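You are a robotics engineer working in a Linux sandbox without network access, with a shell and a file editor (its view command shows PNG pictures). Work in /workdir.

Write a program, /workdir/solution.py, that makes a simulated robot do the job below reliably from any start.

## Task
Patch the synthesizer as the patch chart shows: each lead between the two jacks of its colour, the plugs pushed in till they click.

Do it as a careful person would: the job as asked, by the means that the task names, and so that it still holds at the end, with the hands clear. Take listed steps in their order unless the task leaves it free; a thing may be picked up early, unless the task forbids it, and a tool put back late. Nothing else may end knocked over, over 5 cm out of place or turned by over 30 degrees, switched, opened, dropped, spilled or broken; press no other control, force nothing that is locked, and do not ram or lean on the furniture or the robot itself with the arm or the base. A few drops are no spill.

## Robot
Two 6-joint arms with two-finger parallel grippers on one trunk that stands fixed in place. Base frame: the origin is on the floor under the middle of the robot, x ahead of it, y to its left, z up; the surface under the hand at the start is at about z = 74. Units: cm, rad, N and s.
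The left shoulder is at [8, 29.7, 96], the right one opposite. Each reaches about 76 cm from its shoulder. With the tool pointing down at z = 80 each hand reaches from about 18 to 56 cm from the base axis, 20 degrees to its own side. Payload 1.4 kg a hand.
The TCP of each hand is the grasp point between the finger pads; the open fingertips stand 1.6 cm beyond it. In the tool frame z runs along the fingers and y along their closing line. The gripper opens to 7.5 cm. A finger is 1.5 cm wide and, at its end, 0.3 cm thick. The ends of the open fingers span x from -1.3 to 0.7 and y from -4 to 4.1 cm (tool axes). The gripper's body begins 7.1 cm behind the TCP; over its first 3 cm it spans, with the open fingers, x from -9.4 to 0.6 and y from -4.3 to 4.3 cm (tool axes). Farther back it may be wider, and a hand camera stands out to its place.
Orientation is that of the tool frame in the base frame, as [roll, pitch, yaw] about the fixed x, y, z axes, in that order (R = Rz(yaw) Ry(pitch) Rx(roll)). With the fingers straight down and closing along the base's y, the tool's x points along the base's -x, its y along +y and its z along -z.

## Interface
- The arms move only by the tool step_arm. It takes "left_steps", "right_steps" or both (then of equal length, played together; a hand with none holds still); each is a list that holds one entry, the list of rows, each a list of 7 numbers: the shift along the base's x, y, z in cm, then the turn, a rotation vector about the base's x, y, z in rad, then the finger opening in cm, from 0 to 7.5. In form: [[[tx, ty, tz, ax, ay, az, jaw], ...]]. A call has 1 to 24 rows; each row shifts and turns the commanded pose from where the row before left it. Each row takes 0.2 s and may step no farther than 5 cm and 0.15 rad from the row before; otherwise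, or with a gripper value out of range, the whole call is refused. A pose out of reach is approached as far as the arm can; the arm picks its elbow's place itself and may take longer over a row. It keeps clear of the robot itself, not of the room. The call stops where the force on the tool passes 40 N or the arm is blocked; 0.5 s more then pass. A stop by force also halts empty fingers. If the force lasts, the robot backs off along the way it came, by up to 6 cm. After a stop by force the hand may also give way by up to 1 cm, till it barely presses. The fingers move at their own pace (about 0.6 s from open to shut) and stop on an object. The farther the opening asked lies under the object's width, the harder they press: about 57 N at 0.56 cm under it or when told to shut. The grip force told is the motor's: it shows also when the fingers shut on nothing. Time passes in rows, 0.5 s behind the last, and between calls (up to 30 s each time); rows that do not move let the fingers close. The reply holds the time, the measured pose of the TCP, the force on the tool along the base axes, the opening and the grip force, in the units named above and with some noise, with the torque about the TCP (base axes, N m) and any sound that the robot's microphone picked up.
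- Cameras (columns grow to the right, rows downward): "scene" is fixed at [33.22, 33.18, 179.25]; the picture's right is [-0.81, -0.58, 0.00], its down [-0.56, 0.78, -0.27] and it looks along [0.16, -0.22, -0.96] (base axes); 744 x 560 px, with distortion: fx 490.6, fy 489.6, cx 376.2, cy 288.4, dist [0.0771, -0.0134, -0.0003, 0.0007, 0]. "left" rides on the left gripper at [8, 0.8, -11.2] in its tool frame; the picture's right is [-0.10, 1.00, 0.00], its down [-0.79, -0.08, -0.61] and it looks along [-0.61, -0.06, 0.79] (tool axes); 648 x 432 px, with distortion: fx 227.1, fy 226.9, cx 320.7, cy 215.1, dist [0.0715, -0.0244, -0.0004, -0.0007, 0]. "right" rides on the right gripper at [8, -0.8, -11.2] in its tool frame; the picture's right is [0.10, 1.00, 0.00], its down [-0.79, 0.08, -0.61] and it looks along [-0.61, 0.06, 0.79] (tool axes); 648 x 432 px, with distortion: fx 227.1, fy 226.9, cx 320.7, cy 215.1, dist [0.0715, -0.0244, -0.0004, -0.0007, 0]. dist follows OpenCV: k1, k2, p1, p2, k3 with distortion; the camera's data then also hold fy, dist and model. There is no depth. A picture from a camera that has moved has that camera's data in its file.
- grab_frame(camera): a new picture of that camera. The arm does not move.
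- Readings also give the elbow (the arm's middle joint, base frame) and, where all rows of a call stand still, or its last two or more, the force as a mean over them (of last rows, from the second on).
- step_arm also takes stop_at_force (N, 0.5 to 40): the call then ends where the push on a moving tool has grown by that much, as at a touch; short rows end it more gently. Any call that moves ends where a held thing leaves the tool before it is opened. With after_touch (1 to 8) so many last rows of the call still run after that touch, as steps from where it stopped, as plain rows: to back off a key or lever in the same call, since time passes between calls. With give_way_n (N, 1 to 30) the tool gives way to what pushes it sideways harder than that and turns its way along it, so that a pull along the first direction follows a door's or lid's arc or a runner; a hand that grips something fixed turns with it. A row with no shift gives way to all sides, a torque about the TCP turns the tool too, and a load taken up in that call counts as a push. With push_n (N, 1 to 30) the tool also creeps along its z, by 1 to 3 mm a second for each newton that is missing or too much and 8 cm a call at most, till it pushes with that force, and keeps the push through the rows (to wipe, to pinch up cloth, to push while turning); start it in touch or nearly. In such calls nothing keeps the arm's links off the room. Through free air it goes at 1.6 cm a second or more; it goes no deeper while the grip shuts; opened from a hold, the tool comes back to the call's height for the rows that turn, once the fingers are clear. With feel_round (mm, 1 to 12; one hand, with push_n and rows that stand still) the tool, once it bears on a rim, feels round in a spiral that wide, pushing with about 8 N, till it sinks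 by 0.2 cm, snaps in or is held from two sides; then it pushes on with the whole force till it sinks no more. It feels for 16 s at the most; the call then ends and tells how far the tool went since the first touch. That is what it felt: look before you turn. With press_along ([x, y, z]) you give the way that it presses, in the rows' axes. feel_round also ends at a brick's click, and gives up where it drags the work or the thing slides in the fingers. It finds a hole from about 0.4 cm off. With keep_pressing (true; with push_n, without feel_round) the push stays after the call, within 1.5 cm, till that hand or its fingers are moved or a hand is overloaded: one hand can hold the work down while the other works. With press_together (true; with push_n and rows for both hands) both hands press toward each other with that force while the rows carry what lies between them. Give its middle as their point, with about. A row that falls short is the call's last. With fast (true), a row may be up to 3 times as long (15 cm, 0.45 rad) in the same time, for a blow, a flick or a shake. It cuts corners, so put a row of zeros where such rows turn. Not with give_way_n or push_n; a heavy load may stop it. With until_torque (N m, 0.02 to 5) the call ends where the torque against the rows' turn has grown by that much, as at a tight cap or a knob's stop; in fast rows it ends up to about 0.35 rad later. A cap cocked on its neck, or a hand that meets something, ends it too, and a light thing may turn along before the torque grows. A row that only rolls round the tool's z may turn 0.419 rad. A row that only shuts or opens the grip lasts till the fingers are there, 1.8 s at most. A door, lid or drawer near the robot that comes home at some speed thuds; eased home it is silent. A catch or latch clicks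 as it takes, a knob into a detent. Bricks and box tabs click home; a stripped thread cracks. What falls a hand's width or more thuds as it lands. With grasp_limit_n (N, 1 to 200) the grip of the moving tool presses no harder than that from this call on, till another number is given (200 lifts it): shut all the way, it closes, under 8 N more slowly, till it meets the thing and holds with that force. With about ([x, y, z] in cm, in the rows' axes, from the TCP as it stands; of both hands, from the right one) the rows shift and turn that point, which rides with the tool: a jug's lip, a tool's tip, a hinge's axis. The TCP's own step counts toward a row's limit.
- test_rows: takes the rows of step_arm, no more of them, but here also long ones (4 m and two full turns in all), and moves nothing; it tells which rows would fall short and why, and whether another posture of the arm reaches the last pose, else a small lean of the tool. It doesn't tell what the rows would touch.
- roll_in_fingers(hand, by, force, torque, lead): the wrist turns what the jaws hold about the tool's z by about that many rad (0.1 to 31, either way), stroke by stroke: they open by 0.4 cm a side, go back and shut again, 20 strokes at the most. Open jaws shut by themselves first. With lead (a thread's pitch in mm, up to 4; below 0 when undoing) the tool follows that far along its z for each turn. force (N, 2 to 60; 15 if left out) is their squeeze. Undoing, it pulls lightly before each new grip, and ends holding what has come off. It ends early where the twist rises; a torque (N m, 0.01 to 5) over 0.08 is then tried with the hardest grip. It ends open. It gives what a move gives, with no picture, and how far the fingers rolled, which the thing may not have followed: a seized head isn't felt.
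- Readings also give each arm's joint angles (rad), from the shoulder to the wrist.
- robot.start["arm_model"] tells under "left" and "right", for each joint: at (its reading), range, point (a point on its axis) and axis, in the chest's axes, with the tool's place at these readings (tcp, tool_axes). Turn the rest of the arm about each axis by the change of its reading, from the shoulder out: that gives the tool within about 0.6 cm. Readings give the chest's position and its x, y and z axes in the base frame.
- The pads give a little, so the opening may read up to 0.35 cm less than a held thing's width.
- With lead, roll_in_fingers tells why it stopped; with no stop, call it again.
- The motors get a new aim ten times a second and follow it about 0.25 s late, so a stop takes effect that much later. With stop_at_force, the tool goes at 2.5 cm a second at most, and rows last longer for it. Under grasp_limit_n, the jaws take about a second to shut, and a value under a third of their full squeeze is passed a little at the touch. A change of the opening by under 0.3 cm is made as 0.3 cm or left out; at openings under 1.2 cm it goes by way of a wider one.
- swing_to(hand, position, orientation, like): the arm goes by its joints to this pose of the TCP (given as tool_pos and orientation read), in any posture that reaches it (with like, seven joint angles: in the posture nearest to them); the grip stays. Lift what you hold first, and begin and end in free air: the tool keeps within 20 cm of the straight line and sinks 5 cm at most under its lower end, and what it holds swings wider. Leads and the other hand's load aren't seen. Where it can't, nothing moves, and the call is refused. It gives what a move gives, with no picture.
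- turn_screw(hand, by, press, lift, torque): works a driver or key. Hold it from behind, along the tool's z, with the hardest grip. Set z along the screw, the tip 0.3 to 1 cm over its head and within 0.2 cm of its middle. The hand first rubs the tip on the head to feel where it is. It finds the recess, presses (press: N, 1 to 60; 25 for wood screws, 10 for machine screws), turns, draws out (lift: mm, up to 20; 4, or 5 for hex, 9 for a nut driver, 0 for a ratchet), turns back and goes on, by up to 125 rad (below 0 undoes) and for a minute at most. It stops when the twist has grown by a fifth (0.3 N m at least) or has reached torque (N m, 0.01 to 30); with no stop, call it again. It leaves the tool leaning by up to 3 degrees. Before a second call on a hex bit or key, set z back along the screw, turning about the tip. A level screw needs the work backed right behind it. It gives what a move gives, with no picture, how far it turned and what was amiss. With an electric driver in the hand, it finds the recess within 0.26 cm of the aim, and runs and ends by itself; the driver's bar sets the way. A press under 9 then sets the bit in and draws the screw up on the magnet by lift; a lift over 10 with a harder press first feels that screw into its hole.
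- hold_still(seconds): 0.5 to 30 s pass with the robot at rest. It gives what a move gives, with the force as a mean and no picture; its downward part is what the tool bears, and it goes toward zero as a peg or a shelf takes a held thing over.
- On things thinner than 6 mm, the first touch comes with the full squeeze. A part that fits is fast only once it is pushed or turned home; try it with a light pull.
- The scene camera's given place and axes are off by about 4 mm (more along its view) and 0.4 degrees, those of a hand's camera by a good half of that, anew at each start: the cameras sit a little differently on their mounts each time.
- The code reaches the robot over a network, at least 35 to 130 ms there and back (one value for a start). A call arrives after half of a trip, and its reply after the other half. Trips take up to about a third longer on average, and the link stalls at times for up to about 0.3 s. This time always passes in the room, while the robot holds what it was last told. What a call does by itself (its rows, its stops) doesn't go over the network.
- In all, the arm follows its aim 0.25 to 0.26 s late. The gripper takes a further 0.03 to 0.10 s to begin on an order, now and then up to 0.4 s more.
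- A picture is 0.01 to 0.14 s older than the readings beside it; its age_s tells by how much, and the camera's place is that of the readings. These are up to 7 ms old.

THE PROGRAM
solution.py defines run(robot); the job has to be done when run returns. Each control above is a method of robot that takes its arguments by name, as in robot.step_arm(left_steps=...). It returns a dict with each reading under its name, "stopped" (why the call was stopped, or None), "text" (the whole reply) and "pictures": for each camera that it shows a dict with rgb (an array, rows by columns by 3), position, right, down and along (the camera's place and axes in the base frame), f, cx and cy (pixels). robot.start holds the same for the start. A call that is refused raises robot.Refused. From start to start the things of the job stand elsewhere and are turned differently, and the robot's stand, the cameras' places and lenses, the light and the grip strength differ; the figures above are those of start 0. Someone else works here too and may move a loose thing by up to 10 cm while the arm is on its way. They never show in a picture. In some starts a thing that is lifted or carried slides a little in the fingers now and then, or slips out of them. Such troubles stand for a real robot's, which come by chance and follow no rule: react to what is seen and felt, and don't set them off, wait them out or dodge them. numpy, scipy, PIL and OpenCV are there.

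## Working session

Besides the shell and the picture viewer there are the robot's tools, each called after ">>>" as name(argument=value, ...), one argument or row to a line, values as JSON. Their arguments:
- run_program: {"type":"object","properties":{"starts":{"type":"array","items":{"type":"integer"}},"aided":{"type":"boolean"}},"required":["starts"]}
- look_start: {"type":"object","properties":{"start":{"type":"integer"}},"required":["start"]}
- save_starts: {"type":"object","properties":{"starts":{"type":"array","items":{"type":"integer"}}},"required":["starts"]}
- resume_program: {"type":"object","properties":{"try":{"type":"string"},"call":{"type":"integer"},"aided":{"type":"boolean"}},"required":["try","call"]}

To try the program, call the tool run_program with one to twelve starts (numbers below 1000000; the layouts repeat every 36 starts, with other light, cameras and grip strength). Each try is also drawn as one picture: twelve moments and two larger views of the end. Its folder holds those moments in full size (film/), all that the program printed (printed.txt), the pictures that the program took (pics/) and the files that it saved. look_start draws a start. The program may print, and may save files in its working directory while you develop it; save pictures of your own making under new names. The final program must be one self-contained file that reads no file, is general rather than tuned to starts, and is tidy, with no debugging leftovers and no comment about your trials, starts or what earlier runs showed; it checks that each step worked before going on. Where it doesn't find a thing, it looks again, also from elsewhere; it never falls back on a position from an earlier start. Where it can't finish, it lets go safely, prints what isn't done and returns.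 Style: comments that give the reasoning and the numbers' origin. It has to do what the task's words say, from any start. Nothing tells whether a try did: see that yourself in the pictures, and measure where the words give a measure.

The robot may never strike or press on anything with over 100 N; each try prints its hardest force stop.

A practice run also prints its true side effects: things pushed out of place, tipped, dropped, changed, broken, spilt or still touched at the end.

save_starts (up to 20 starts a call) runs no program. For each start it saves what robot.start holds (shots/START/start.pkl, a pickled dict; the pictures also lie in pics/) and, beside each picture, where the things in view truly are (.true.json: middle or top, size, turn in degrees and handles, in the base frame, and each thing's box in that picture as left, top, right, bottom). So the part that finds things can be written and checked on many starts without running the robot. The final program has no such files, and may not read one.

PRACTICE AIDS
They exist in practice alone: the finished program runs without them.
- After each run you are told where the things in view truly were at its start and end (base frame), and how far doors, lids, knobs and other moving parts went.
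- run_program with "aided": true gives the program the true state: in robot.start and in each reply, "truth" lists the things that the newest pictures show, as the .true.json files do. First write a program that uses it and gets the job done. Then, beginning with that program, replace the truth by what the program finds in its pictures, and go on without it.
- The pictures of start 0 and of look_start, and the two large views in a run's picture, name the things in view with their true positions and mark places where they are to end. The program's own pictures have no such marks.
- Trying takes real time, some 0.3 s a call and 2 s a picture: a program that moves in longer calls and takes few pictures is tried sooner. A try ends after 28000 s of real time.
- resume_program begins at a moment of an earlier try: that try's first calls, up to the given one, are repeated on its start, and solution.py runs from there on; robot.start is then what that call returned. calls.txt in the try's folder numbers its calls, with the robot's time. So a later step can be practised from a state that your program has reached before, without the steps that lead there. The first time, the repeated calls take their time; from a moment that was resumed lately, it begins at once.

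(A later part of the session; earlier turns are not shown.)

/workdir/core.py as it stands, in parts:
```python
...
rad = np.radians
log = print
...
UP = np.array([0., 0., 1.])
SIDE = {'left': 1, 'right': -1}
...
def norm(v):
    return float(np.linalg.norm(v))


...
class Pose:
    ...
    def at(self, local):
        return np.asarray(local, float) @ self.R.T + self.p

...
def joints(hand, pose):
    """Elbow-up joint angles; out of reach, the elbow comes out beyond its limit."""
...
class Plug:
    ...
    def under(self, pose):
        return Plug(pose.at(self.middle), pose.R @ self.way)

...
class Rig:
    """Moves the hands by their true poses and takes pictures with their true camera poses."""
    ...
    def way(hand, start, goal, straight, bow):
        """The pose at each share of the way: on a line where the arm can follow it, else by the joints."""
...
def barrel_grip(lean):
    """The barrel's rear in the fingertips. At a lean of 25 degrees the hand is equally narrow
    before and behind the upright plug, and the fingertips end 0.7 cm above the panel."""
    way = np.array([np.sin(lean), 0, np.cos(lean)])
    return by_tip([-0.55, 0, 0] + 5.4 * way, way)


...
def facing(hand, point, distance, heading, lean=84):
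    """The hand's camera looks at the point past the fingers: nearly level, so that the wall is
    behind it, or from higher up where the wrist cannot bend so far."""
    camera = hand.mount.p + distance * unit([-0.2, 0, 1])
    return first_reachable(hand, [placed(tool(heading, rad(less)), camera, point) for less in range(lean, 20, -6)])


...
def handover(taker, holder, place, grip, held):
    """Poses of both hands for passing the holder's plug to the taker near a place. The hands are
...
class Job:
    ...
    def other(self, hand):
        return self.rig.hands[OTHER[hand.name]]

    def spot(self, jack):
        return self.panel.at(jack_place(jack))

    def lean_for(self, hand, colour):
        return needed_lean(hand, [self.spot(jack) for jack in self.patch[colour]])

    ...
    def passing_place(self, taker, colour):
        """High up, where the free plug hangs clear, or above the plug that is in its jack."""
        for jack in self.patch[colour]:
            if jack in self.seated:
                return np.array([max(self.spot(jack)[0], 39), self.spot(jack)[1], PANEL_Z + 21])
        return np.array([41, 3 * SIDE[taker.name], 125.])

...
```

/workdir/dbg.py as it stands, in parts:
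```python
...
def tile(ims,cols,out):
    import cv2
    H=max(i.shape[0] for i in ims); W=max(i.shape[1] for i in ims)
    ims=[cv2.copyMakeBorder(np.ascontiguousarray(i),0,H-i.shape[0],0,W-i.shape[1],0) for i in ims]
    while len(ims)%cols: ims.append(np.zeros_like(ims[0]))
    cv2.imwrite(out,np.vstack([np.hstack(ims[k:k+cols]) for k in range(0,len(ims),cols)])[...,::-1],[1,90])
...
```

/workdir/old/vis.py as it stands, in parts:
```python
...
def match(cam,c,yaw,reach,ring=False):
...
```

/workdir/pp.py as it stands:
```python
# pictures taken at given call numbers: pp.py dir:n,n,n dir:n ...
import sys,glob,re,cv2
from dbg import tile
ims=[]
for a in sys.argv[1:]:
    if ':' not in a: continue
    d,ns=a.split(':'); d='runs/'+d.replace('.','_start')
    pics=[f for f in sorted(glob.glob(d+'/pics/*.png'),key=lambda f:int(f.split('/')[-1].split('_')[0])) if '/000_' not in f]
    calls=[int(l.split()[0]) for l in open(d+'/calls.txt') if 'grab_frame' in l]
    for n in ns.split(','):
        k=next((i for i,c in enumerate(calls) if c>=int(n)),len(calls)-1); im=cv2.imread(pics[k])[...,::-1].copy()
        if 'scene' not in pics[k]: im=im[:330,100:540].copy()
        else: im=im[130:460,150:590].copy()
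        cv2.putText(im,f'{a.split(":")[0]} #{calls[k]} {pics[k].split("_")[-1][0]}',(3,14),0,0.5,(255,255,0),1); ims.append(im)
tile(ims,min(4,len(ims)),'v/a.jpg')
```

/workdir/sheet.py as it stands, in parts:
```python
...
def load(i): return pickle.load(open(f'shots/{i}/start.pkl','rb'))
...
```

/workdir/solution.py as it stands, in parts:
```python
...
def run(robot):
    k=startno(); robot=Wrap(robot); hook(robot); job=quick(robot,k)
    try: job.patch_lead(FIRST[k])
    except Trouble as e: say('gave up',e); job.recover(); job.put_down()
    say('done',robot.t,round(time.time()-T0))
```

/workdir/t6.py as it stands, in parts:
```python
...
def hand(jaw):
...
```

View /workdir/v/a.jpg

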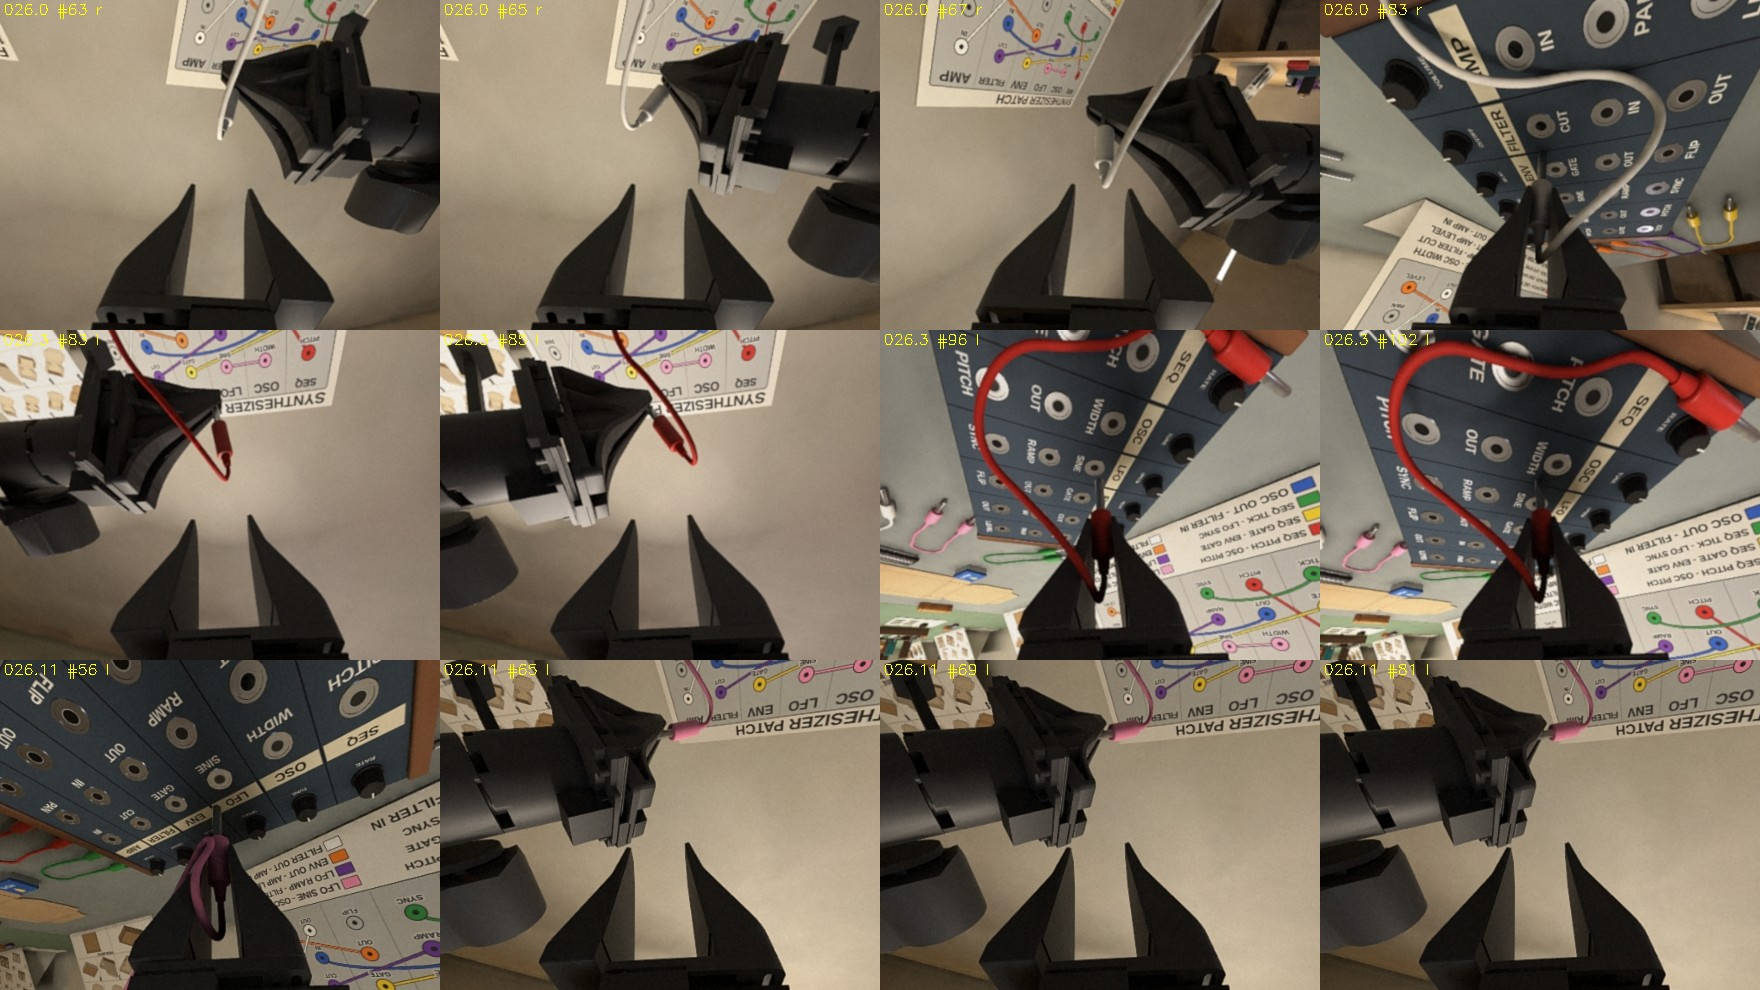

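```bash
cd /workdir && cat > y8.py <<'E'
from dbg import *
from core import *
for d,n,c in (('026_start0',61,'white'),('026_start3',81,'red'),('026_start11',63,'pink'),('026_start5',None,'yellow'),('026_start9',None,'purple')):
    if n is None:
        n=[int(l.split()[2]) for l in open(f'runs/{d}/log.txt') if l.startswith('STATE') and "'pin'" in l and 'None' in l][-1]
    _,job=pickle.load(open(f'runs/{d}/st/{n}.pkl','rb')); rig=job.rig
    holder=[h for h in job.hands if h.hold=='pin'][0]; hand=job.other(holder)
    grip=barrel_grip(job.lean_for(hand,c)); pose,giving=handover(hand,holder,job.passing_place(hand,c),grip,holder.plug)
    plug=holder.plug.under(giving); heading=np.arctan2(plug.way[1],plug.way[0])+SIDE[hand.name]*rad(35)
    top=job.spot(list(job.seated)[0])+4.2*UP
    w1=Rig.way(holder,holder.aim,giving,True,np.zeros(3)); w2=Rig.way(hand,hand.aim,facing(hand,plug.middle,23,heading),True,np.zeros(3))
    print(d,w1.__name__,w2.__name__,top,np.degrees(joints(holder.name,holder.aim)),np.degrees(joints(holder.name,giving)))
    for t in np.linspace(0,1,5):
        p=holder.plug.under(w1(t)); e=p.middle-2.7*p.way
        print('  rear',e-top,'%.1f'%norm(e-top),'out',-p.way,'| taker',w2(t).p-top,'cam',w2(t).at(hand.mount.p)-top)
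E
python3 y8.py; ls runs/026_start0/film | tr '\n' ' '; grep -n "synth\|Synth" runs/026_start0/*.txt | head -3
```

```text
026_start0 line line [ 48.65 -10.76  83.44] [ 36.27   6.11 118.22   0.67  90.     0.  ] [ 30.75  36.54 109.42 -56.67  46.64 -49.41]
  rear [-0.93 10.15 15.78] 18.8 out [ 0.72 -0.53  0.46] | taker [-0.47 -0.46  4.47] cam [-10.94  -5.93  11.09]
  rear [-0.65  6.64 17.27] 18.5 out [ 0.45 -0.65  0.61] | taker [-2.95 -0.76  8.67] cam [-14.85  -6.27  12.08]
  rear [-0.72  3.58 18.2 ] 18.6 out [ 0.12 -0.72  0.69] | taker [-5.43 -1.06 12.86] cam [-17.93  -6.27  12.83]
  rear [-0.89  1.01 18.52] 18.6 out [-0.21 -0.71  0.67] | taker [-7.92 -1.35 17.06] cam [-20.17  -5.97  13.58]
  rear [-0.88 -1.06 18.23] 18.3 out [-0.52 -0.63  0.57] | taker [-10.4   -1.65  21.26] cam [-21.56  -5.4   14.56]
026_start3 line line [49.79 10.04 83.19] [ 34.88   6.99 117.23   0.78  90.     0.  ] [ 27.87  38.41 106.   -55.23  40.49 -47.83]
  rear [-0.7  -9.99 15.69] 18.6 out [0.75 0.52 0.41] | taker [-0.69  0.42  4.54] cam [-11.26   6.05  11.28]
  rear [-0.4  -6.43 17.28] 18.4 out [0.48 0.66 0.57] | taker [-3.08  0.73  8.8 ] cam [-15.08   6.44  12.29]
  rear [-0.52 -3.36 18.31] 18.6 out [0.15 0.73 0.66] | taker [-5.46  1.05 13.07] cam [-18.07   6.49  13.05]
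  rear [-0.77 -0.87 18.71] 18.7 out [-0.19  0.72  0.66] | taker [-7.85  1.36 17.33] cam [-20.2    6.23  13.81]
  rear [-0.87  1.07 18.48] 18.5 out [-0.52  0.64  0.57] | taker [-10.24   1.67  21.59] cam [-21.49   5.68  14.81]
026_start11 line line [48.03  7.07 83.29] [ 33.12   0.21 124.48   0.3   90.    -0.  ] [ 42.06  30.1  122.3  -63.09  94.68 -55.06]
  rear [ -2.72 -11.42  18.35] 21.8 out [0.49 0.32 0.81] | taker [-0.73  1.78  4.85] cam [-10.56   8.14  11.52]
  rear [-2.25 -8.01 19.13] 20.9 out [0.25 0.45 0.86] | taker [-3.15  1.86  8.97] cam [-14.45   8.32  12.45]
  rear [-1.88 -4.75 19.38] 20.0 out [-0.01  0.55  0.84] | taker [-5.57  1.93 13.09] cam [-17.54   8.11  13.14]
  rear [-1.45 -1.7  19.11] 19.2 out [-0.26  0.62  0.74] | taker [-7.98  2.01 17.2 ] cam [-19.79   7.54  13.81]
  rear [-0.82  1.11 18.38] 18.4 out [-0.49  0.66  0.57] | taker [-10.4    2.08  21.32] cam [-21.21   6.64  14.7 ]
026_start5 line line [54.24  2.25 83.29] [ 24.8    5.62 118.77   0.61  90.    -0.  ] [ 27.09  32.85 116.99 -60.15  70.05 -51.97]
  rear [ -2.35 -11.05  17.58] 20.9 out [0.67 0.31 0.68] | taker [-0.27  0.67  4.81] cam [-10.24   7.33  11.28]
  rear [-1.74 -7.55 18.64] 20.2 out [0.42 0.46 0.78] | taker [-2.7   1.22  8.91] cam [-13.95   8.14  12.24]
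  rear [-1.39 -4.3  19.13] 19.7 out [0.14 0.58 0.8 ] | taker [-5.12  1.77 13.  ] cam [-16.93   8.55  12.99]
  rear [-1.11 -1.39 19.05] 19.1 out [-0.15  0.66  0.74] | taker [-7.55  2.32 17.1 ] cam [-19.16   8.59  13.73]
  rear [-0.71  1.14 18.43] 18.5 out [-0.42  0.68  0.6 ] | taker [-9.97  2.87 21.19] cam [-20.64   8.28  14.68]
026_start9 line line [42.99 -1.41 83.28] [ 26.47 -16.38 133.78  14.72  90.    -0.  ] [ 33.    13.7  147.16 -70.23  79.72 -54.12]
  rear [ -1.56 -10.95  16.95] 20.2 out [0.72 0.36 0.59] | taker [-0.44  0.57  4.7 ] cam [-8.98  8.48 11.6 ]
  rear [-1.1  -7.47 18.21] 19.7 out [0.48 0.51 0.72] | taker [-2.76  1.36  8.82] cam [-12.89   9.5   12.54]
  rear [-0.94 -4.24 18.88] 19.4 out [0.19 0.63 0.75] | taker [-5.07  2.14 12.93] cam [-16.09   9.97  13.21]
  rear [-0.86 -1.33 18.93] 19.0 out [-0.11  0.7   0.71] | taker [-7.39  2.92 17.05] cam [-18.5    9.93  13.86]
  rear [-0.66  1.21 18.4 ] 18.4 out [-0.39  0.72  0.57] | taker [-9.7   3.7  21.16] cam [-20.13   9.42  14.72]
00_0s.png 01_26s.png 02_52s.png 03_77s.png 04_101s.png 05_128s.png 06_170s.png 07_212s.png 08_262s.png 09_323s.png 10_401s.png 11_494s.png 
```

```bash
cd /workdir && cat > zz.py <<'E'
# zoom files that belong to log lines starting with a word: zz.py word run.start ...
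import sys,glob,cv2,re
from dbg import tile
ims=[]
for a in sys.argv[3:]:
    d='runs/'+a.replace('.','_start'); n=0; c=0
    for l in open(d+'/log.txt'):
        m=re.match(r'  #(\d+)',l)
        if m: n=int(m.group(1))
        if l.startswith(sys.argv[1]) and c<int(sys.argv[2]):
            f=sorted(glob.glob(f'{d}/z/{n:04d}_*')); c+=1
            if f:
                im=cv2.imread(f[-1])[...,::-1].copy(); cv2.putText(im,a+' '+re.sub(' +',' ',l[len(sys.argv[1])+5:].strip())[:22],(3,220),0,0.42,(255,255,0),1); ims.append(im)
tile(ims[:40],8,'/workdir/v/a.jpg')
E
python3 zz.py slide 4 026.0 026.2 026.4 026.5 026.9 026.7
```

```text
(no output)
```

View /workdir/v/a.jpg

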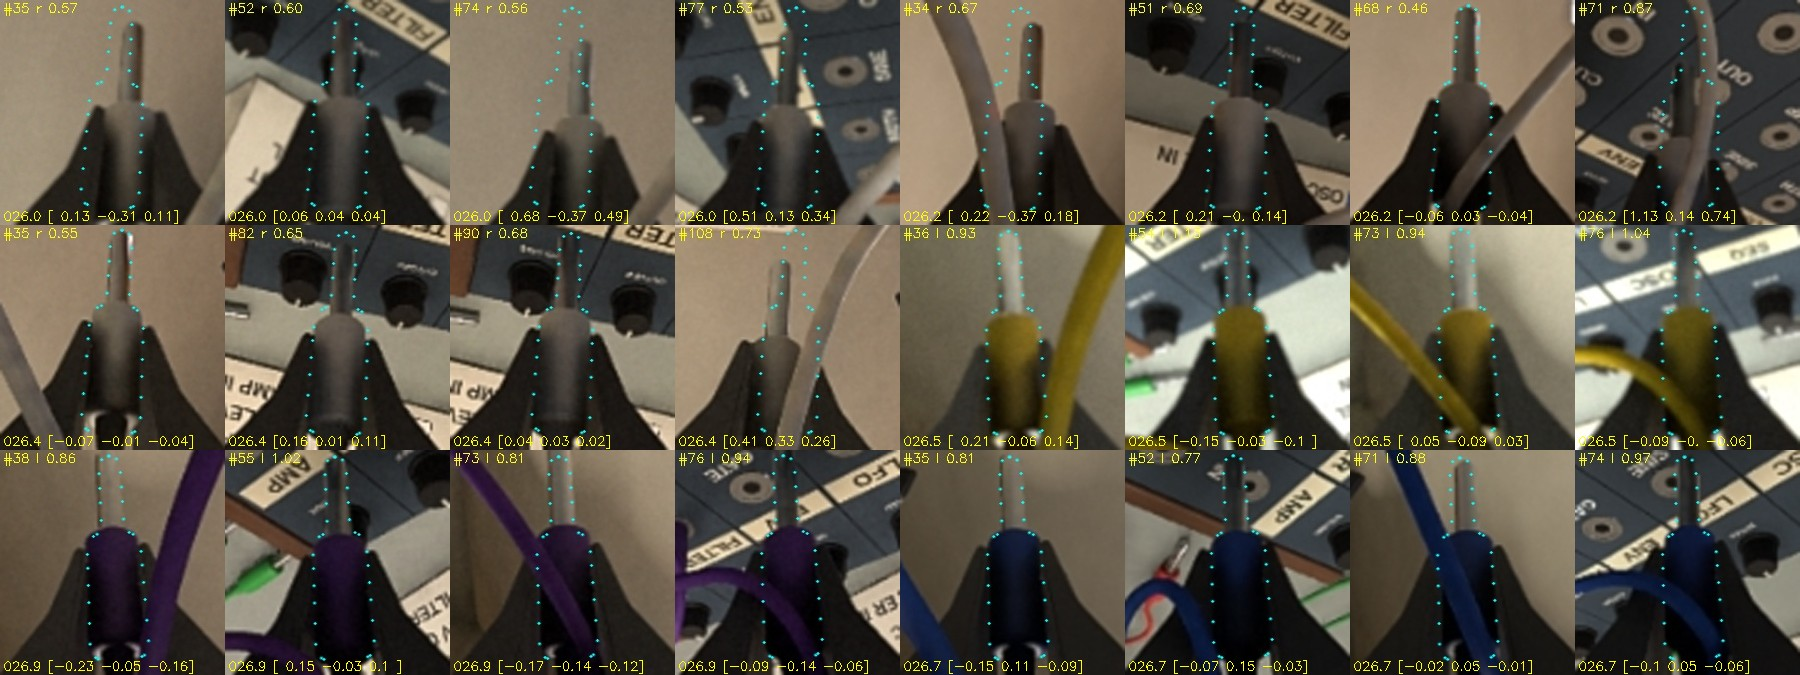

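```bash
cd /workdir && sed -n '/^STATE white 35/,/missed the pin/p' runs/026_start4/log.txt | grep -E "^locate|^swing|^moved|^caught" | cut -c1-100; sed -n '/^STATE white 175/,$p' runs/026_start2/log.txt | grep -E "^STATE|^locate|^caught|lead" | cut -c1-100; sed -n '/^STATE orange 97/,/^STATE orange 103/p' runs/026_start8/log.txt | cut -c1-150; python3 pp.py 026.4:38,40,44,46 026.2:186,188,192,194,200,202,210,212
```

```text
locate 0.88 [ 45.66  -8.3  114.85] [ 0.24  0.43 -0.87]
locate 0.99 [ 45.82  -8.46 114.85] [ 0.24  0.43 -0.87]
locate 1.0 [ 45.95  -8.76 114.85] [ 0.24  0.43 -0.87]
locate 0.97 [ 45.49  -7.39 114.85] [ 0.24  0.43 -0.87]
swing 0.854531287264563
locate 0.97 [ 45.42  -7.3  114.85] [ 0.24  0.43 -0.87]
locate 0.98 [ 45.68  -7.94 114.85] [ 0.24  0.43 -0.87]
locate 1.0 [ 46.23  -8.8  114.85] [ 0.24  0.43 -0.87]
swing 0.9104244553934165
locate 0.95 [ 45.37  -7.13 114.85] [ 0.24  0.43 -0.87]
locate 0.99 [ 45.78  -8.02 114.85] [ 0.24  0.43 -0.87]
locate 1.0 [ 46.17  -8.71 114.85] [ 0.24  0.43 -0.87]
swing 0.9147181935492428
locate 0.95 [ 45.31  -7.09 114.85] [ 0.24  0.43 -0.87]
locate 1.01 [ 46.05  -8.44 114.85] [ 0.24  0.43 -0.87]
locate 1.0 [ 46.    -8.27 114.85] [ 0.24  0.43 -0.87]
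swing 0.9672417547292357
locate 0.88 [ 45.69  -9.38 115.96] [ 0.2   0.4  -0.89]
moved [-1.   -0.06  1.19] lean 104.41508695934074
caught 1.18
STATE white 175 [('left', 'barrel'), ('right', None)] t 254.7 real 890
locate 0.5 [ 40.58   8.   117.79] [-0.07  0.47 -0.88]
locate 0.57 [ 44.43   9.31 117.79] [-0.07  0.47 -0.88]
locate 0.58 [ 44.48   9.46 117.79] [-0.07  0.47 -0.88]
locate 0.57 [ 44.47   9.45 117.79] [-0.07  0.47 -0.88]
locate 0.38 [ 43.22   8.36 116.16] [-0.    0.46 -0.89]
white lead: the hanging plug is not to be seen
STATE white 189 [('left', 'barrel'), ('right', None)] t 277.6 real 970
locate 0.57 [ 42.64   5.25 121.96] [-0.24  0.06 -0.97]
locate 0.47 [ 44.49   4.82 121.96] [-0.24  0.06 -0.97]
locate 0.5 [ 44.12   4.62 121.96] [-0.24  0.06 -0.97]
locate 0.5 [ 44.14   4.63 121.96] [-0.24  0.06 -0.97]
locate 0.43 [ 44.74   6.11 123.39] [-0.3   0.1  -0.95]
caught 0.0
white lead: the fingers missed the pin
STATE white 207 [('left', 'barrel'), ('right', None)] t 308.3 real 1078
locate 0.49 [ 42.7    7.57 108.11] [ 0.03  0.64 -0.76]
locate 0.29 [ 42.34   3.38 108.11] [ 0.03  0.64 -0.76]
white lead: the hanging plug is not to be seen
STATE white 217 [('left', 'barrel'), ('right', None)] t 323.0 real 1131
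locate 0.52 [ 40.71   8.62 118.12] [-0.06  0.7  -0.71]
locate 0.48 [ 43.85  11.86 118.12] [-0.06  0.7  -0.71]
locate 0.47 [ 43.86  11.79 118.12] [-0.06  0.7  -0.71]
locate 0.47 [ 43.86  11.79 118.12] [-0.06  0.7  -0.71]
locate 0.29 [ 42.92  10.57 117.61] [-0.04  0.72 -0.69]
white lead: the hanging plug is not to be seen
STATE orange 97 [('left', 'pin'), ('right', None)] t 151.8 real 574
  #98 155.0 l:[50.07, -5.01, 98.71] F[-1.9, 1.2, 0.7] w0.51 r:[37.79, -10.41, 104.11] F[1.7, 1.7, 1.5] w3.36  
  #99 grab_frame {'camera': 'right'}
in holder 1.25 [-1.05 -0.08  4.58] [-4.11 -0.    1.9 ] [ 0.27  0.06 -0.96] [ 0.9   0.   -0.44]
orange lead: the left hand cannot reach [56. -3. 98.]
  #100 157.3 l:[50.07, -5.01, 98.71] F[-2.7, 2.1, 0.5] w0.51 r:[37.78, -10.42, 104.11] F[1.2, 0.0, 1.3] w3.36 {'seconds': 1.0} 
  #101 158.3 r:[37.78, -10.42, 104.1] F[1.1, 0.3, 1.2] w3.36  
STATE orange 101 [('left', 'pin'), ('right', None)] t 158.3 real 598
orange lead: the left hand cannot reach [56. -3. 98.]
  #102 160.2 l:[50.08, -5.01, 98.71] F[-1.2, 0.7, 0.4] w0.51 r:[37.78, -10.42, 104.1] F[0.5, 0.2, 0.0] w3.36 {'seconds': 1.0} 
  #103 161.2 r:[37.78, -10.42, 104.09] F[1.2, 0.4, 0.3] w3.36  
STATE orange 103 [('left', 'pin'), ('right', None)] t 161.2 real 604
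```

View /workdir/v/a.jpg

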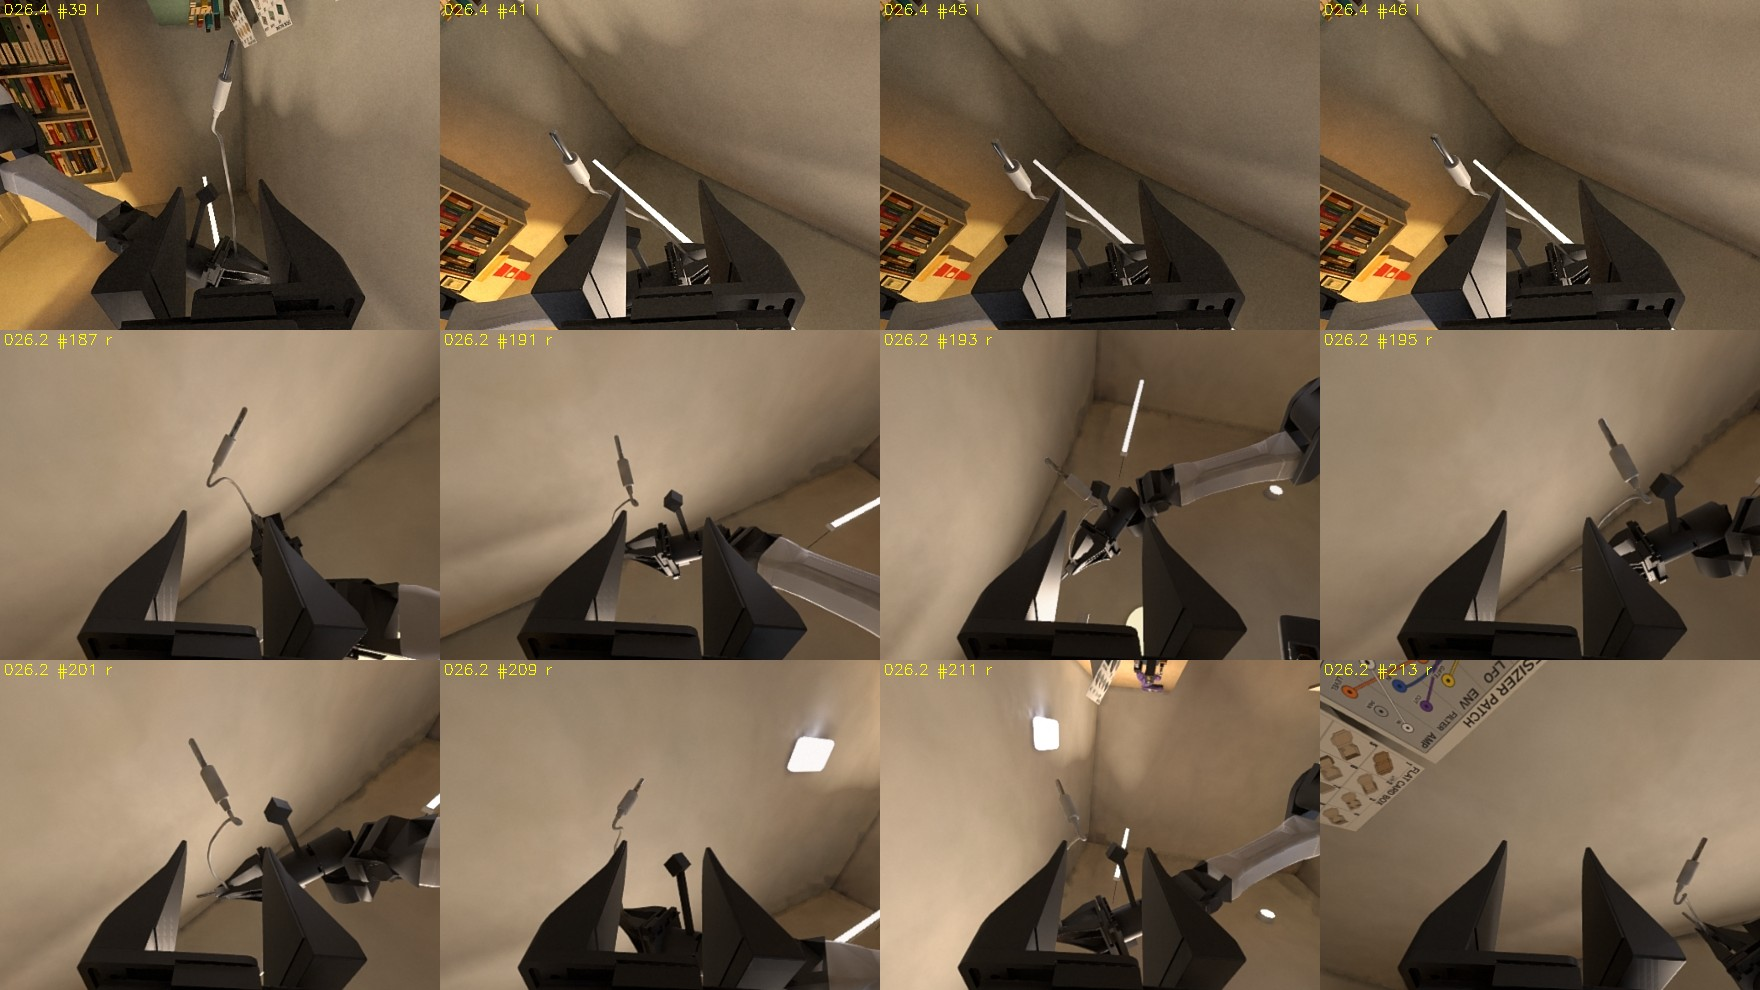

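```bash
cd /workdir && ls && wc -l src/*.py && cat build.sh && cat solution.py
```

```text
__pycache__
build.sh
cal0.pkl
cal1.pkl
cal10.pkl
cal11.pkl
cal17.pkl
cal2.pkl
cal21.pkl
cal3.pkl
cal30.pkl
cal34.pkl
cal4.pkl
cal5.pkl
cal6.pkl
cal7.pkl
cal8.pkl
cal9.pkl
core.py
crop.py
data
dbg.py
dry.py
ev.sh
ins.py
lg.sh
mk_take.py
old
pics
pp.py
runs
sheet.py
shots
show.py
solution.py
src
start0
synths.pkl
t10.py
t11.py
t12.py
t13.py
t14.py
t15.py
t3.py
t6.py
t7.py
t8.py
t9.py
v
x1.py
x2.py
x3.py
x4.py
x5.py
y1.py
y2.py
y3.py
y4.py
y5.py
y6.py
y7.py
y8.py
zs.py
zz.py
  196 src/a_geom.py
  155 src/b_panel.py
  176 src/c_plug.py
   80 src/d_chart.py
   75 src/d_table.py
  167 src/e_rig.py
  118 src/f_calib.py
  189 src/g_plan.py
  513 src/h_job.py
 1669 total
#!/bin/bash
cd /workdir; cat src/[a-z]_*.py > core.py; python3 -m py_compile core.py
import sys; sys.path.insert(0,'/workdir')
from dbg import *
from core import *
FIRST='white green white red white yellow white blue orange purple white pink'.split()
def run(robot):
    k=startno(); robot=Wrap(robot); hook(robot); job=quick(robot,k)
    try: job.patch_lead(FIRST[k])
    except Trouble as e: say('gave up',e); job.recover(); job.put_down()
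    say('done',robot.t,round(time.time()-T0))
```

```bash
cd /workdir && cat src/a_*.py src/b_*.py
```

```text
import time

import numpy as np
import cv2
from scipy.optimize import least_squares
from scipy.spatial.transform import Rotation

cv2.setNumThreads(1)
rad = np.radians
log = print
trace = mark = lambda *a: None

# ---------------------------------------------------------------- geometry

UP = np.array([0., 0., 1.])
SIDE = {'left': 1, 'right': -1}
OTHER = {'left': 'right', 'right': 'left'}
TABLE = 74.0
FINGERS_DOWN = np.diag([-1., 1., -1.])


def unit(v):
    v = np.asarray(v, float)
    return v / np.maximum(np.linalg.norm(v, axis=-1, keepdims=True), 1e-9)


def norm(v):
    return float(np.linalg.norm(v))


def turn(v):
    return cv2.Rodrigues(np.asarray(v, float))[0]


def turn_vector(R):
    return Rotation.from_matrix(R).as_rotvec()


def rot_x(a):
    c, s = np.cos(a), np.sin(a)
    return np.array([[1, 0, 0], [0, c, -s], [0, s, c]])


def rot_y(a):
    c, s = np.cos(a), np.sin(a)
    return np.array([[c, 0, s], [0, 1, 0], [-s, 0, c]])


def rot_z(a):
    c, s = np.cos(a), np.sin(a)
    return np.array([[c, -s, 0], [s, c, 0], [0, 0, 1]])


def level(heading):
    return np.array([np.cos(heading), np.sin(heading), 0.])


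def angle(a, b):
    return float(np.arccos(np.clip(unit(a) @ unit(b), -1, 1)))


def tool(heading, lean):
    """Fingers leaning from straight down toward the heading, the camera on the low side."""
    return rot_z(heading) @ rot_y(-lean) @ FINGERS_DOWN


class Pose:
    def __init__(self, p, R):
        self.p, self.R = np.asarray(p, float), R

    def __mul__(self, other):
        return Pose(self.at(other.p), self.R @ other.R)

    def inverse(self):
        return Pose(-self.R.T @ self.p, self.R.T)

    def at(self, local):
        return np.asarray(local, float) @ self.R.T + self.p

    def local(self, point):
        return (np.asarray(point, float) - self.p) @ self.R

    def shifted(self, d):
        return Pose(self.p + d, self.R)

    def nudged(self, x):
        return Pose(self.p + x[:3], turn(x[3:]) @ self.R)

    def to(self, other):
        return np.r_[other.p - self.p, turn_vector(other.R @ self.R.T)]


SAME = Pose(np.zeros(3), np.eye(3))


def placed(R, local, point):
    """The tool pose of orientation R that has its point `local` at `point`."""
    return Pose(point - R @ np.asarray(local, float), R)


# ---------------------------------------------------------------- the arms
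# Link lengths and joint ranges are those of robot.start["arm_model"].

LIMITS = np.array([[-2.58, 3.02], [-1.53, 2.05], [0.45, 3.05],
                   [-1.535, 1.535], [0.04, 3.10], [-2.059, 2.059]])
WRIST_TO_TCP = np.array([4.4, 0., 16.63])


def shoulder(hand):
    return np.array([6., 30. * SIDE[hand], 96.])


def bearing(hand, point):
    d = point - shoulder(hand)
    return float(np.arctan2(d[1], d[0]))


def forward(hand, q):
    """The tool's pose and the points shoulder, elbow, end of forearm, wrist."""
    s = SIDE[hand]
    R = rot_z(-s * q[0])
    top = shoulder(hand) + R @ [2, 0, 0]
    R = R @ rot_y(q[1])
    elbow = top + R @ [0, 0, 26.4]
    R = R @ rot_y(q[2] - np.pi / 2)
    fore = elbow + R @ [24.5, 0, 6]
    R = R @ rot_y(q[3] - np.pi / 2)
    wrist = fore + R @ [0, 0, -7.4]
    R = R @ rot_x(s * (q[4] - np.pi / 2)) @ FINGERS_DOWN @ rot_z(-s * q[5])
    return Pose(wrist + R @ WRIST_TO_TCP, R), np.array([top, elbow, fore, wrist])


def joints(hand, pose):
    """Elbow-up joint angles; out of reach, the elbow comes out beyond its limit."""
    s = SIDE[hand]
    w = pose.p - pose.R @ WRIST_TO_TCP - shoulder(hand)
    swing = np.arctan2(w[1], w[0])
    R = rot_z(-swing) @ pose.R
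    side = np.arcsin(np.clip(R[1, 2], -1, 1))
    pitch = np.arctan2(-R[0, 2], -R[2, 2])
    M = (rot_y(pitch) @ rot_x(side) @ FINGERS_DOWN).T @ R
    u, v = np.hypot(w[0], w[1]) - 2 + 7.4 * np.sin(pitch), w[2] + 7.4 * np.cos(pitch)
    upper, fore = 26.4, np.hypot(24.5, 6)
    bend = np.arccos(np.clip((u * u + v * v - upper ** 2 - fore ** 2) / (2 * upper * fore), -1, 1))
    q2 = np.arctan2(u, v) - np.arctan2(fore * np.sin(bend), upper + fore * np.cos(bend))
    q3 = bend + np.arctan2(6, 24.5)
    return np.array([-s * swing, q2, q3, pitch - q2 - q3 + np.pi, np.pi / 2 + s * side,
                     -s * np.arctan2(M[1, 0], M[0, 0])])


def leeway(q):
    return float(np.minimum(q - LIMITS[:, 0], LIMITS[:, 1] - q).min())


# ---------------------------------------------------------------- pictures

class View:
    """A picture with its camera's model and pose (x right, y down, z along)."""

    def __init__(self, picture, pose=None):
        self.picture = picture
        self.rgb = picture['rgb']
        self.hand = None
        axes = np.array([picture['right'], picture['down'], picture['along']], float).T
        self.pose = pose or Pose(picture['position'], Rotation.from_matrix(axes).as_matrix())
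        self.f = np.array([picture['f'], picture.get('fy', picture['f'])])
        self.c = np.array([picture['cx'], picture['cy']])
        self.dist = np.array(picture.get('dist', np.zeros(5)), float)

    def moved(self, pose):
        view = object.__new__(View)
        view.__dict__.update(self.__dict__, pose=pose)
        return view

    def pixel(self, points):
        d = self.pose.local(points)
        z = np.maximum(d[..., 2], 1e-3)
        x, y = d[..., 0] / z, d[..., 1] / z
        k1, k2, p1, p2, k3 = self.dist
        r = np.minimum(x * x + y * y, 3.)    # the lens model holds only inside the picture
        g = 1 + r * (k1 + r * (k2 + r * k3))
        return np.stack([x * g + 2 * p1 * x * y + p2 * (r + 2 * x * x),
                         y * g + p1 * (r + 2 * y * y) + 2 * p2 * x * y], -1) * self.f + self.c

    def inside(self, uv, border=2):
        h, w = self.rgb.shape[:2]
        return ((uv[..., 0] >= border) & (uv[..., 0] < w - border)
                & (uv[..., 1] >= border) & (uv[..., 1] < h - border))

    def plan(self, frame, corner, size, scale, image=None):
        """The plane z = 0 of a frame as a map: x up, y to the left, from its top left corner."""
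        rows, cols = np.mgrid[:int(round(size[0] * scale)), :int(round(size[1] * scale))]
        local = np.stack([corner[0] - (rows + .5) / scale, corner[1] - (cols + .5) / scale,
                          np.zeros(rows.shape)], -1)
        uv = np.clip(self.pixel(frame.at(local)), -9, 9999).astype(np.float32)
        return cv2.remap(self.rgb if image is None else image, uv[..., 0], uv[..., 1], cv2.INTER_LINEAR)


# ---------------------------------------------------------------- the panel
# Panel frame: origin amid the jacks, x toward the knobs, y to the left. Sizes as measured on
# rectified pictures of the synthesizer: jacks 4.4 by 4.0 cm apart, rings 1.9 cm across.

PANEL_Z = TABLE + 5.1
FAR, NEAR, HALF = 12.0, -7.0, 14.5
MODULES = ['SEQ', 'OSC', 'LFO', 'ENV', 'FILTER', 'AMP']
LABELS = [['PITCH', 'WIDTH', 'SINE', 'GATE', 'CUT', 'IN'],
          ['GATE', 'OUT', 'RAMP', 'OUT', 'IN', 'PAN'],
          ['TICK', 'PITCH', 'SYNC', 'FLIP', 'OUT', 'LEVEL']]
GRID = [(col, row) for row in range(3) for col in range(6)]


def jack_place(jack):
    return np.array([4.0 * (1 - jack[1]), 4.4 * (2.5 - jack[0]), 0.])


def jack_name(jack):
    return f'{MODULES[jack[0]]} {LABELS[jack[1]][jack[0]]}'


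def panel_pose(x, y, yaw, z=PANEL_Z):
    return Pose([x, y, z], rot_z(yaw))


def panel_drawing(scale):
    """The red channel of the panel, its words drawn as bars of their length."""
    k = 40
    image = np.full((int((FAR - NEAR) * k), int(2 * HALF * k)), 55, np.uint8)

    def px(x, y):
        return int(round((HALF - y) * k - .5)), int(round((FAR - x) * k - .5))

    for s in (1, -1):
        cv2.rectangle(image, px(FAR, HALF * s), px(NEAR, 13.4 * s), 120, -1)
    for col, row in GRID:
        x, y, _ = jack_place((col, row))
        word = 0.26 * len(LABELS[row][col])
        cv2.circle(image, px(x, y), int(0.95 * k), 135, -1)
        cv2.circle(image, px(x, y), int(0.35 * k), 25, -1)
        cv2.rectangle(image, px(x - 1.2, y + word), px(x - 1.85, y - word), 150, -1)
        if row == 0:
            word = 0.27 * len(MODULES[col]) + 0.15
            cv2.rectangle(image, px(7.1, y + 2.1), px(5.55, y - 2.1), 215, -1)
            cv2.rectangle(image, px(6.7, y + word), px(5.95, y - word), 165, -1)
            cv2.circle(image, px(10.1, y), int(0.95 * k), 25, -1)
    return cv2.resize(image, None, fx=scale / k, fy=scale / k, interpolation=cv2.INTER_AREA)


def detail(grey, fine, coarse):
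    """Band-passed log brightness, which is the same in any light."""
    g = np.log(grey.astype(np.float32) + 25)
    return cv2.GaussianBlur(g, (0, 0), fine) - cv2.GaussianBlur(g, (0, 0), coarse)


def best_match(image, template):
    """Correlation, row and column of the template's best place; 0 if that lies on the rim."""
    grain = 0.01 * (np.indices(image.shape).sum(0) % 2)    # so that a blank area matches nothing
    m = cv2.matchTemplate(np.float32(image + grain), template, cv2.TM_CCOEFF_NORMED)
    _, score, _, (col, row) = cv2.minMaxLoc(m)
    if not (0 < col < m.shape[1] - 1 and 0 < row < m.shape[0] - 1):
        return 0., row, col

    def vertex(a, b, c):
        return 0.5 * (a - c) / min(a - 2 * b + c, -1e-9)

    return score, row + vertex(*m[row - 1:row + 2, col]), col + vertex(*m[row, col - 1:col + 2])


def search_panel(view):
    """The synthesizer anywhere on the table before the robot: correlation and pose."""
    scale, template = 4, detail(panel_drawing(4), 0.8, 4)
    best = (0., None)
    for yaw in rad(np.arange(-40, 41, 2.)):
        frame = panel_pose(46, 0, yaw)
        image = view.plan(frame, (38, 52), (72, 104), scale)[..., 0]
        score, row, col = best_match(detail(image, 0.6, 4), template)
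        if score > best[0]:
            best = score, Pose(frame.at([38 - row / scale - FAR, 52 - col / scale - HALF, 0]), frame.R)
    return best


def aim_roughly(view, panel):
    """Corrects a hand camera's pose that may be off by up to 9 degrees, on the whole panel."""
    scale = 3
    template = detail(panel_drawing(scale), 0.7, 3)[4 * scale:]    # without the knobs, which stand up
    soft = cv2.GaussianBlur(view.rgb[..., 0], (0, 0), 1)
    best = (-1., view)
    for a in range(-9, 10, 3):
        for b in range(-9, 10, 3):
            for c in range(-9, 10, 3):
                trial = view.moved(view.pose.nudged(np.r_[0, 0, 0, rad([a, b, c])]))
                image = trial.plan(panel, (FAR - 4 + 7, HALF + 7), (15 + 14, 2 * HALF + 14), scale, soft)
                score, row, col = best_match(detail(image, 0.5, 3), template)
                if score > best[0]:
                    shift = panel.R @ [row / scale - 7, col / scale - 7, 0]
                    best = score, trial.moved(trial.pose.shifted(shift))
    return best[1]


PANEL_DETAIL = detail(panel_drawing(10), 1.0, 12)


def ring_drawing():
    r = np.hypot(*np.mgrid[-12:13, -12:13]) / 10
    grey = 52 + 78 * np.clip((0.95 - r) * 10 + .5, 0, 1) - 110 * np.clip((0.35 - r) * 10 + .5, 0, 1)
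    return cv2.GaussianBlur(grey.astype(np.float32), (0, 0), 1.0)


def find_marks(view, panel, reach, rings_only):
    """Panel points and their pixels: jacks with their labels and the gaps in the name strip,
    or, free of any error in the drawn words, the rings alone."""
    image = detail(view.plan(panel, (FAR + 2, HALF + 2), (FAR - NEAR + 4, 2 * HALF + 4), 10)[..., 0], 0.7, 12)
    spots = [(jack_place(j), (12, 12, 12) if rings_only else (13, 20, 17)) for j in GRID]
    if not rings_only:
        spots += [(np.array([6.3, 4.4 * k, 0]), (13, 13, 20)) for k in range(-2, 3)]
    n, ring = int(reach * 10), ring_drawing()
    points, pixels = [], []
    for place, (up, down, side) in spots:
        r, c = int((FAR - place[0]) * 10), int((HALF - place[1]) * 10)
        template = ring if rings_only else PANEL_DETAIL[r - up:r + down + 1, c - side:c + side + 1]
        score, row, col = best_match(image[r + 20 - up - n:r + 21 + down + n,
                                           c + 20 - side - n:c + 21 + side + n], template)
        start = np.array([FAR - (r + .5) / 10, HALF - (c + .5) / 10, 0]) if rings_only else place
        pixel = view.pixel(panel.at(start - [(row - n) / 10, (col - n) / 10, 0]))
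        if score > 0.55 and view.inside(pixel, 6):
            points.append(place)
            pixels.append(pixel)
    return np.array(points), np.array(pixels)


def whole(seen):
    """Whether a fit has jacks in all rows and columns, so that it can't be one jack aside."""
    return seen is not None and len(seen[1]) >= 10 and (np.ptp(seen[1], axis=0)[:2] > [7, 21]).all()


def fit_panel(view, panel, slack):
    """Refits the camera's pose to the panel; slack is its doubt in cm and rad.
    Gives the refitted view and the rings that agree with it, or None."""
    weight = 0.3 / np.repeat(slack, 3)
    x = np.zeros(6)
    for reach, rings_only in ((1.4, False), (0.8, False), (0.4, True)):
        points, pixels = find_marks(view.moved(view.pose.nudged(x)), panel, reach, rings_only)
        if len(points) < 4:
            return None

        def misfit(x):
            return np.r_[(view.moved(view.pose.nudged(x)).pixel(panel.at(points)) - pixels).ravel(), x * weight]

        for loss in ('soft_l1', 'cauchy'):
            x = least_squares(misfit, x, loss=loss, f_scale=0.7, x_scale=np.repeat(slack, 3), max_nfev=30).x
    good = np.linalg.norm(misfit(x)[:-6].reshape(-1, 2), axis=1) < 1
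    return (view.moved(view.pose.nudged(x)), points[good], pixels[good]) if good.sum() >= 4 else None
```

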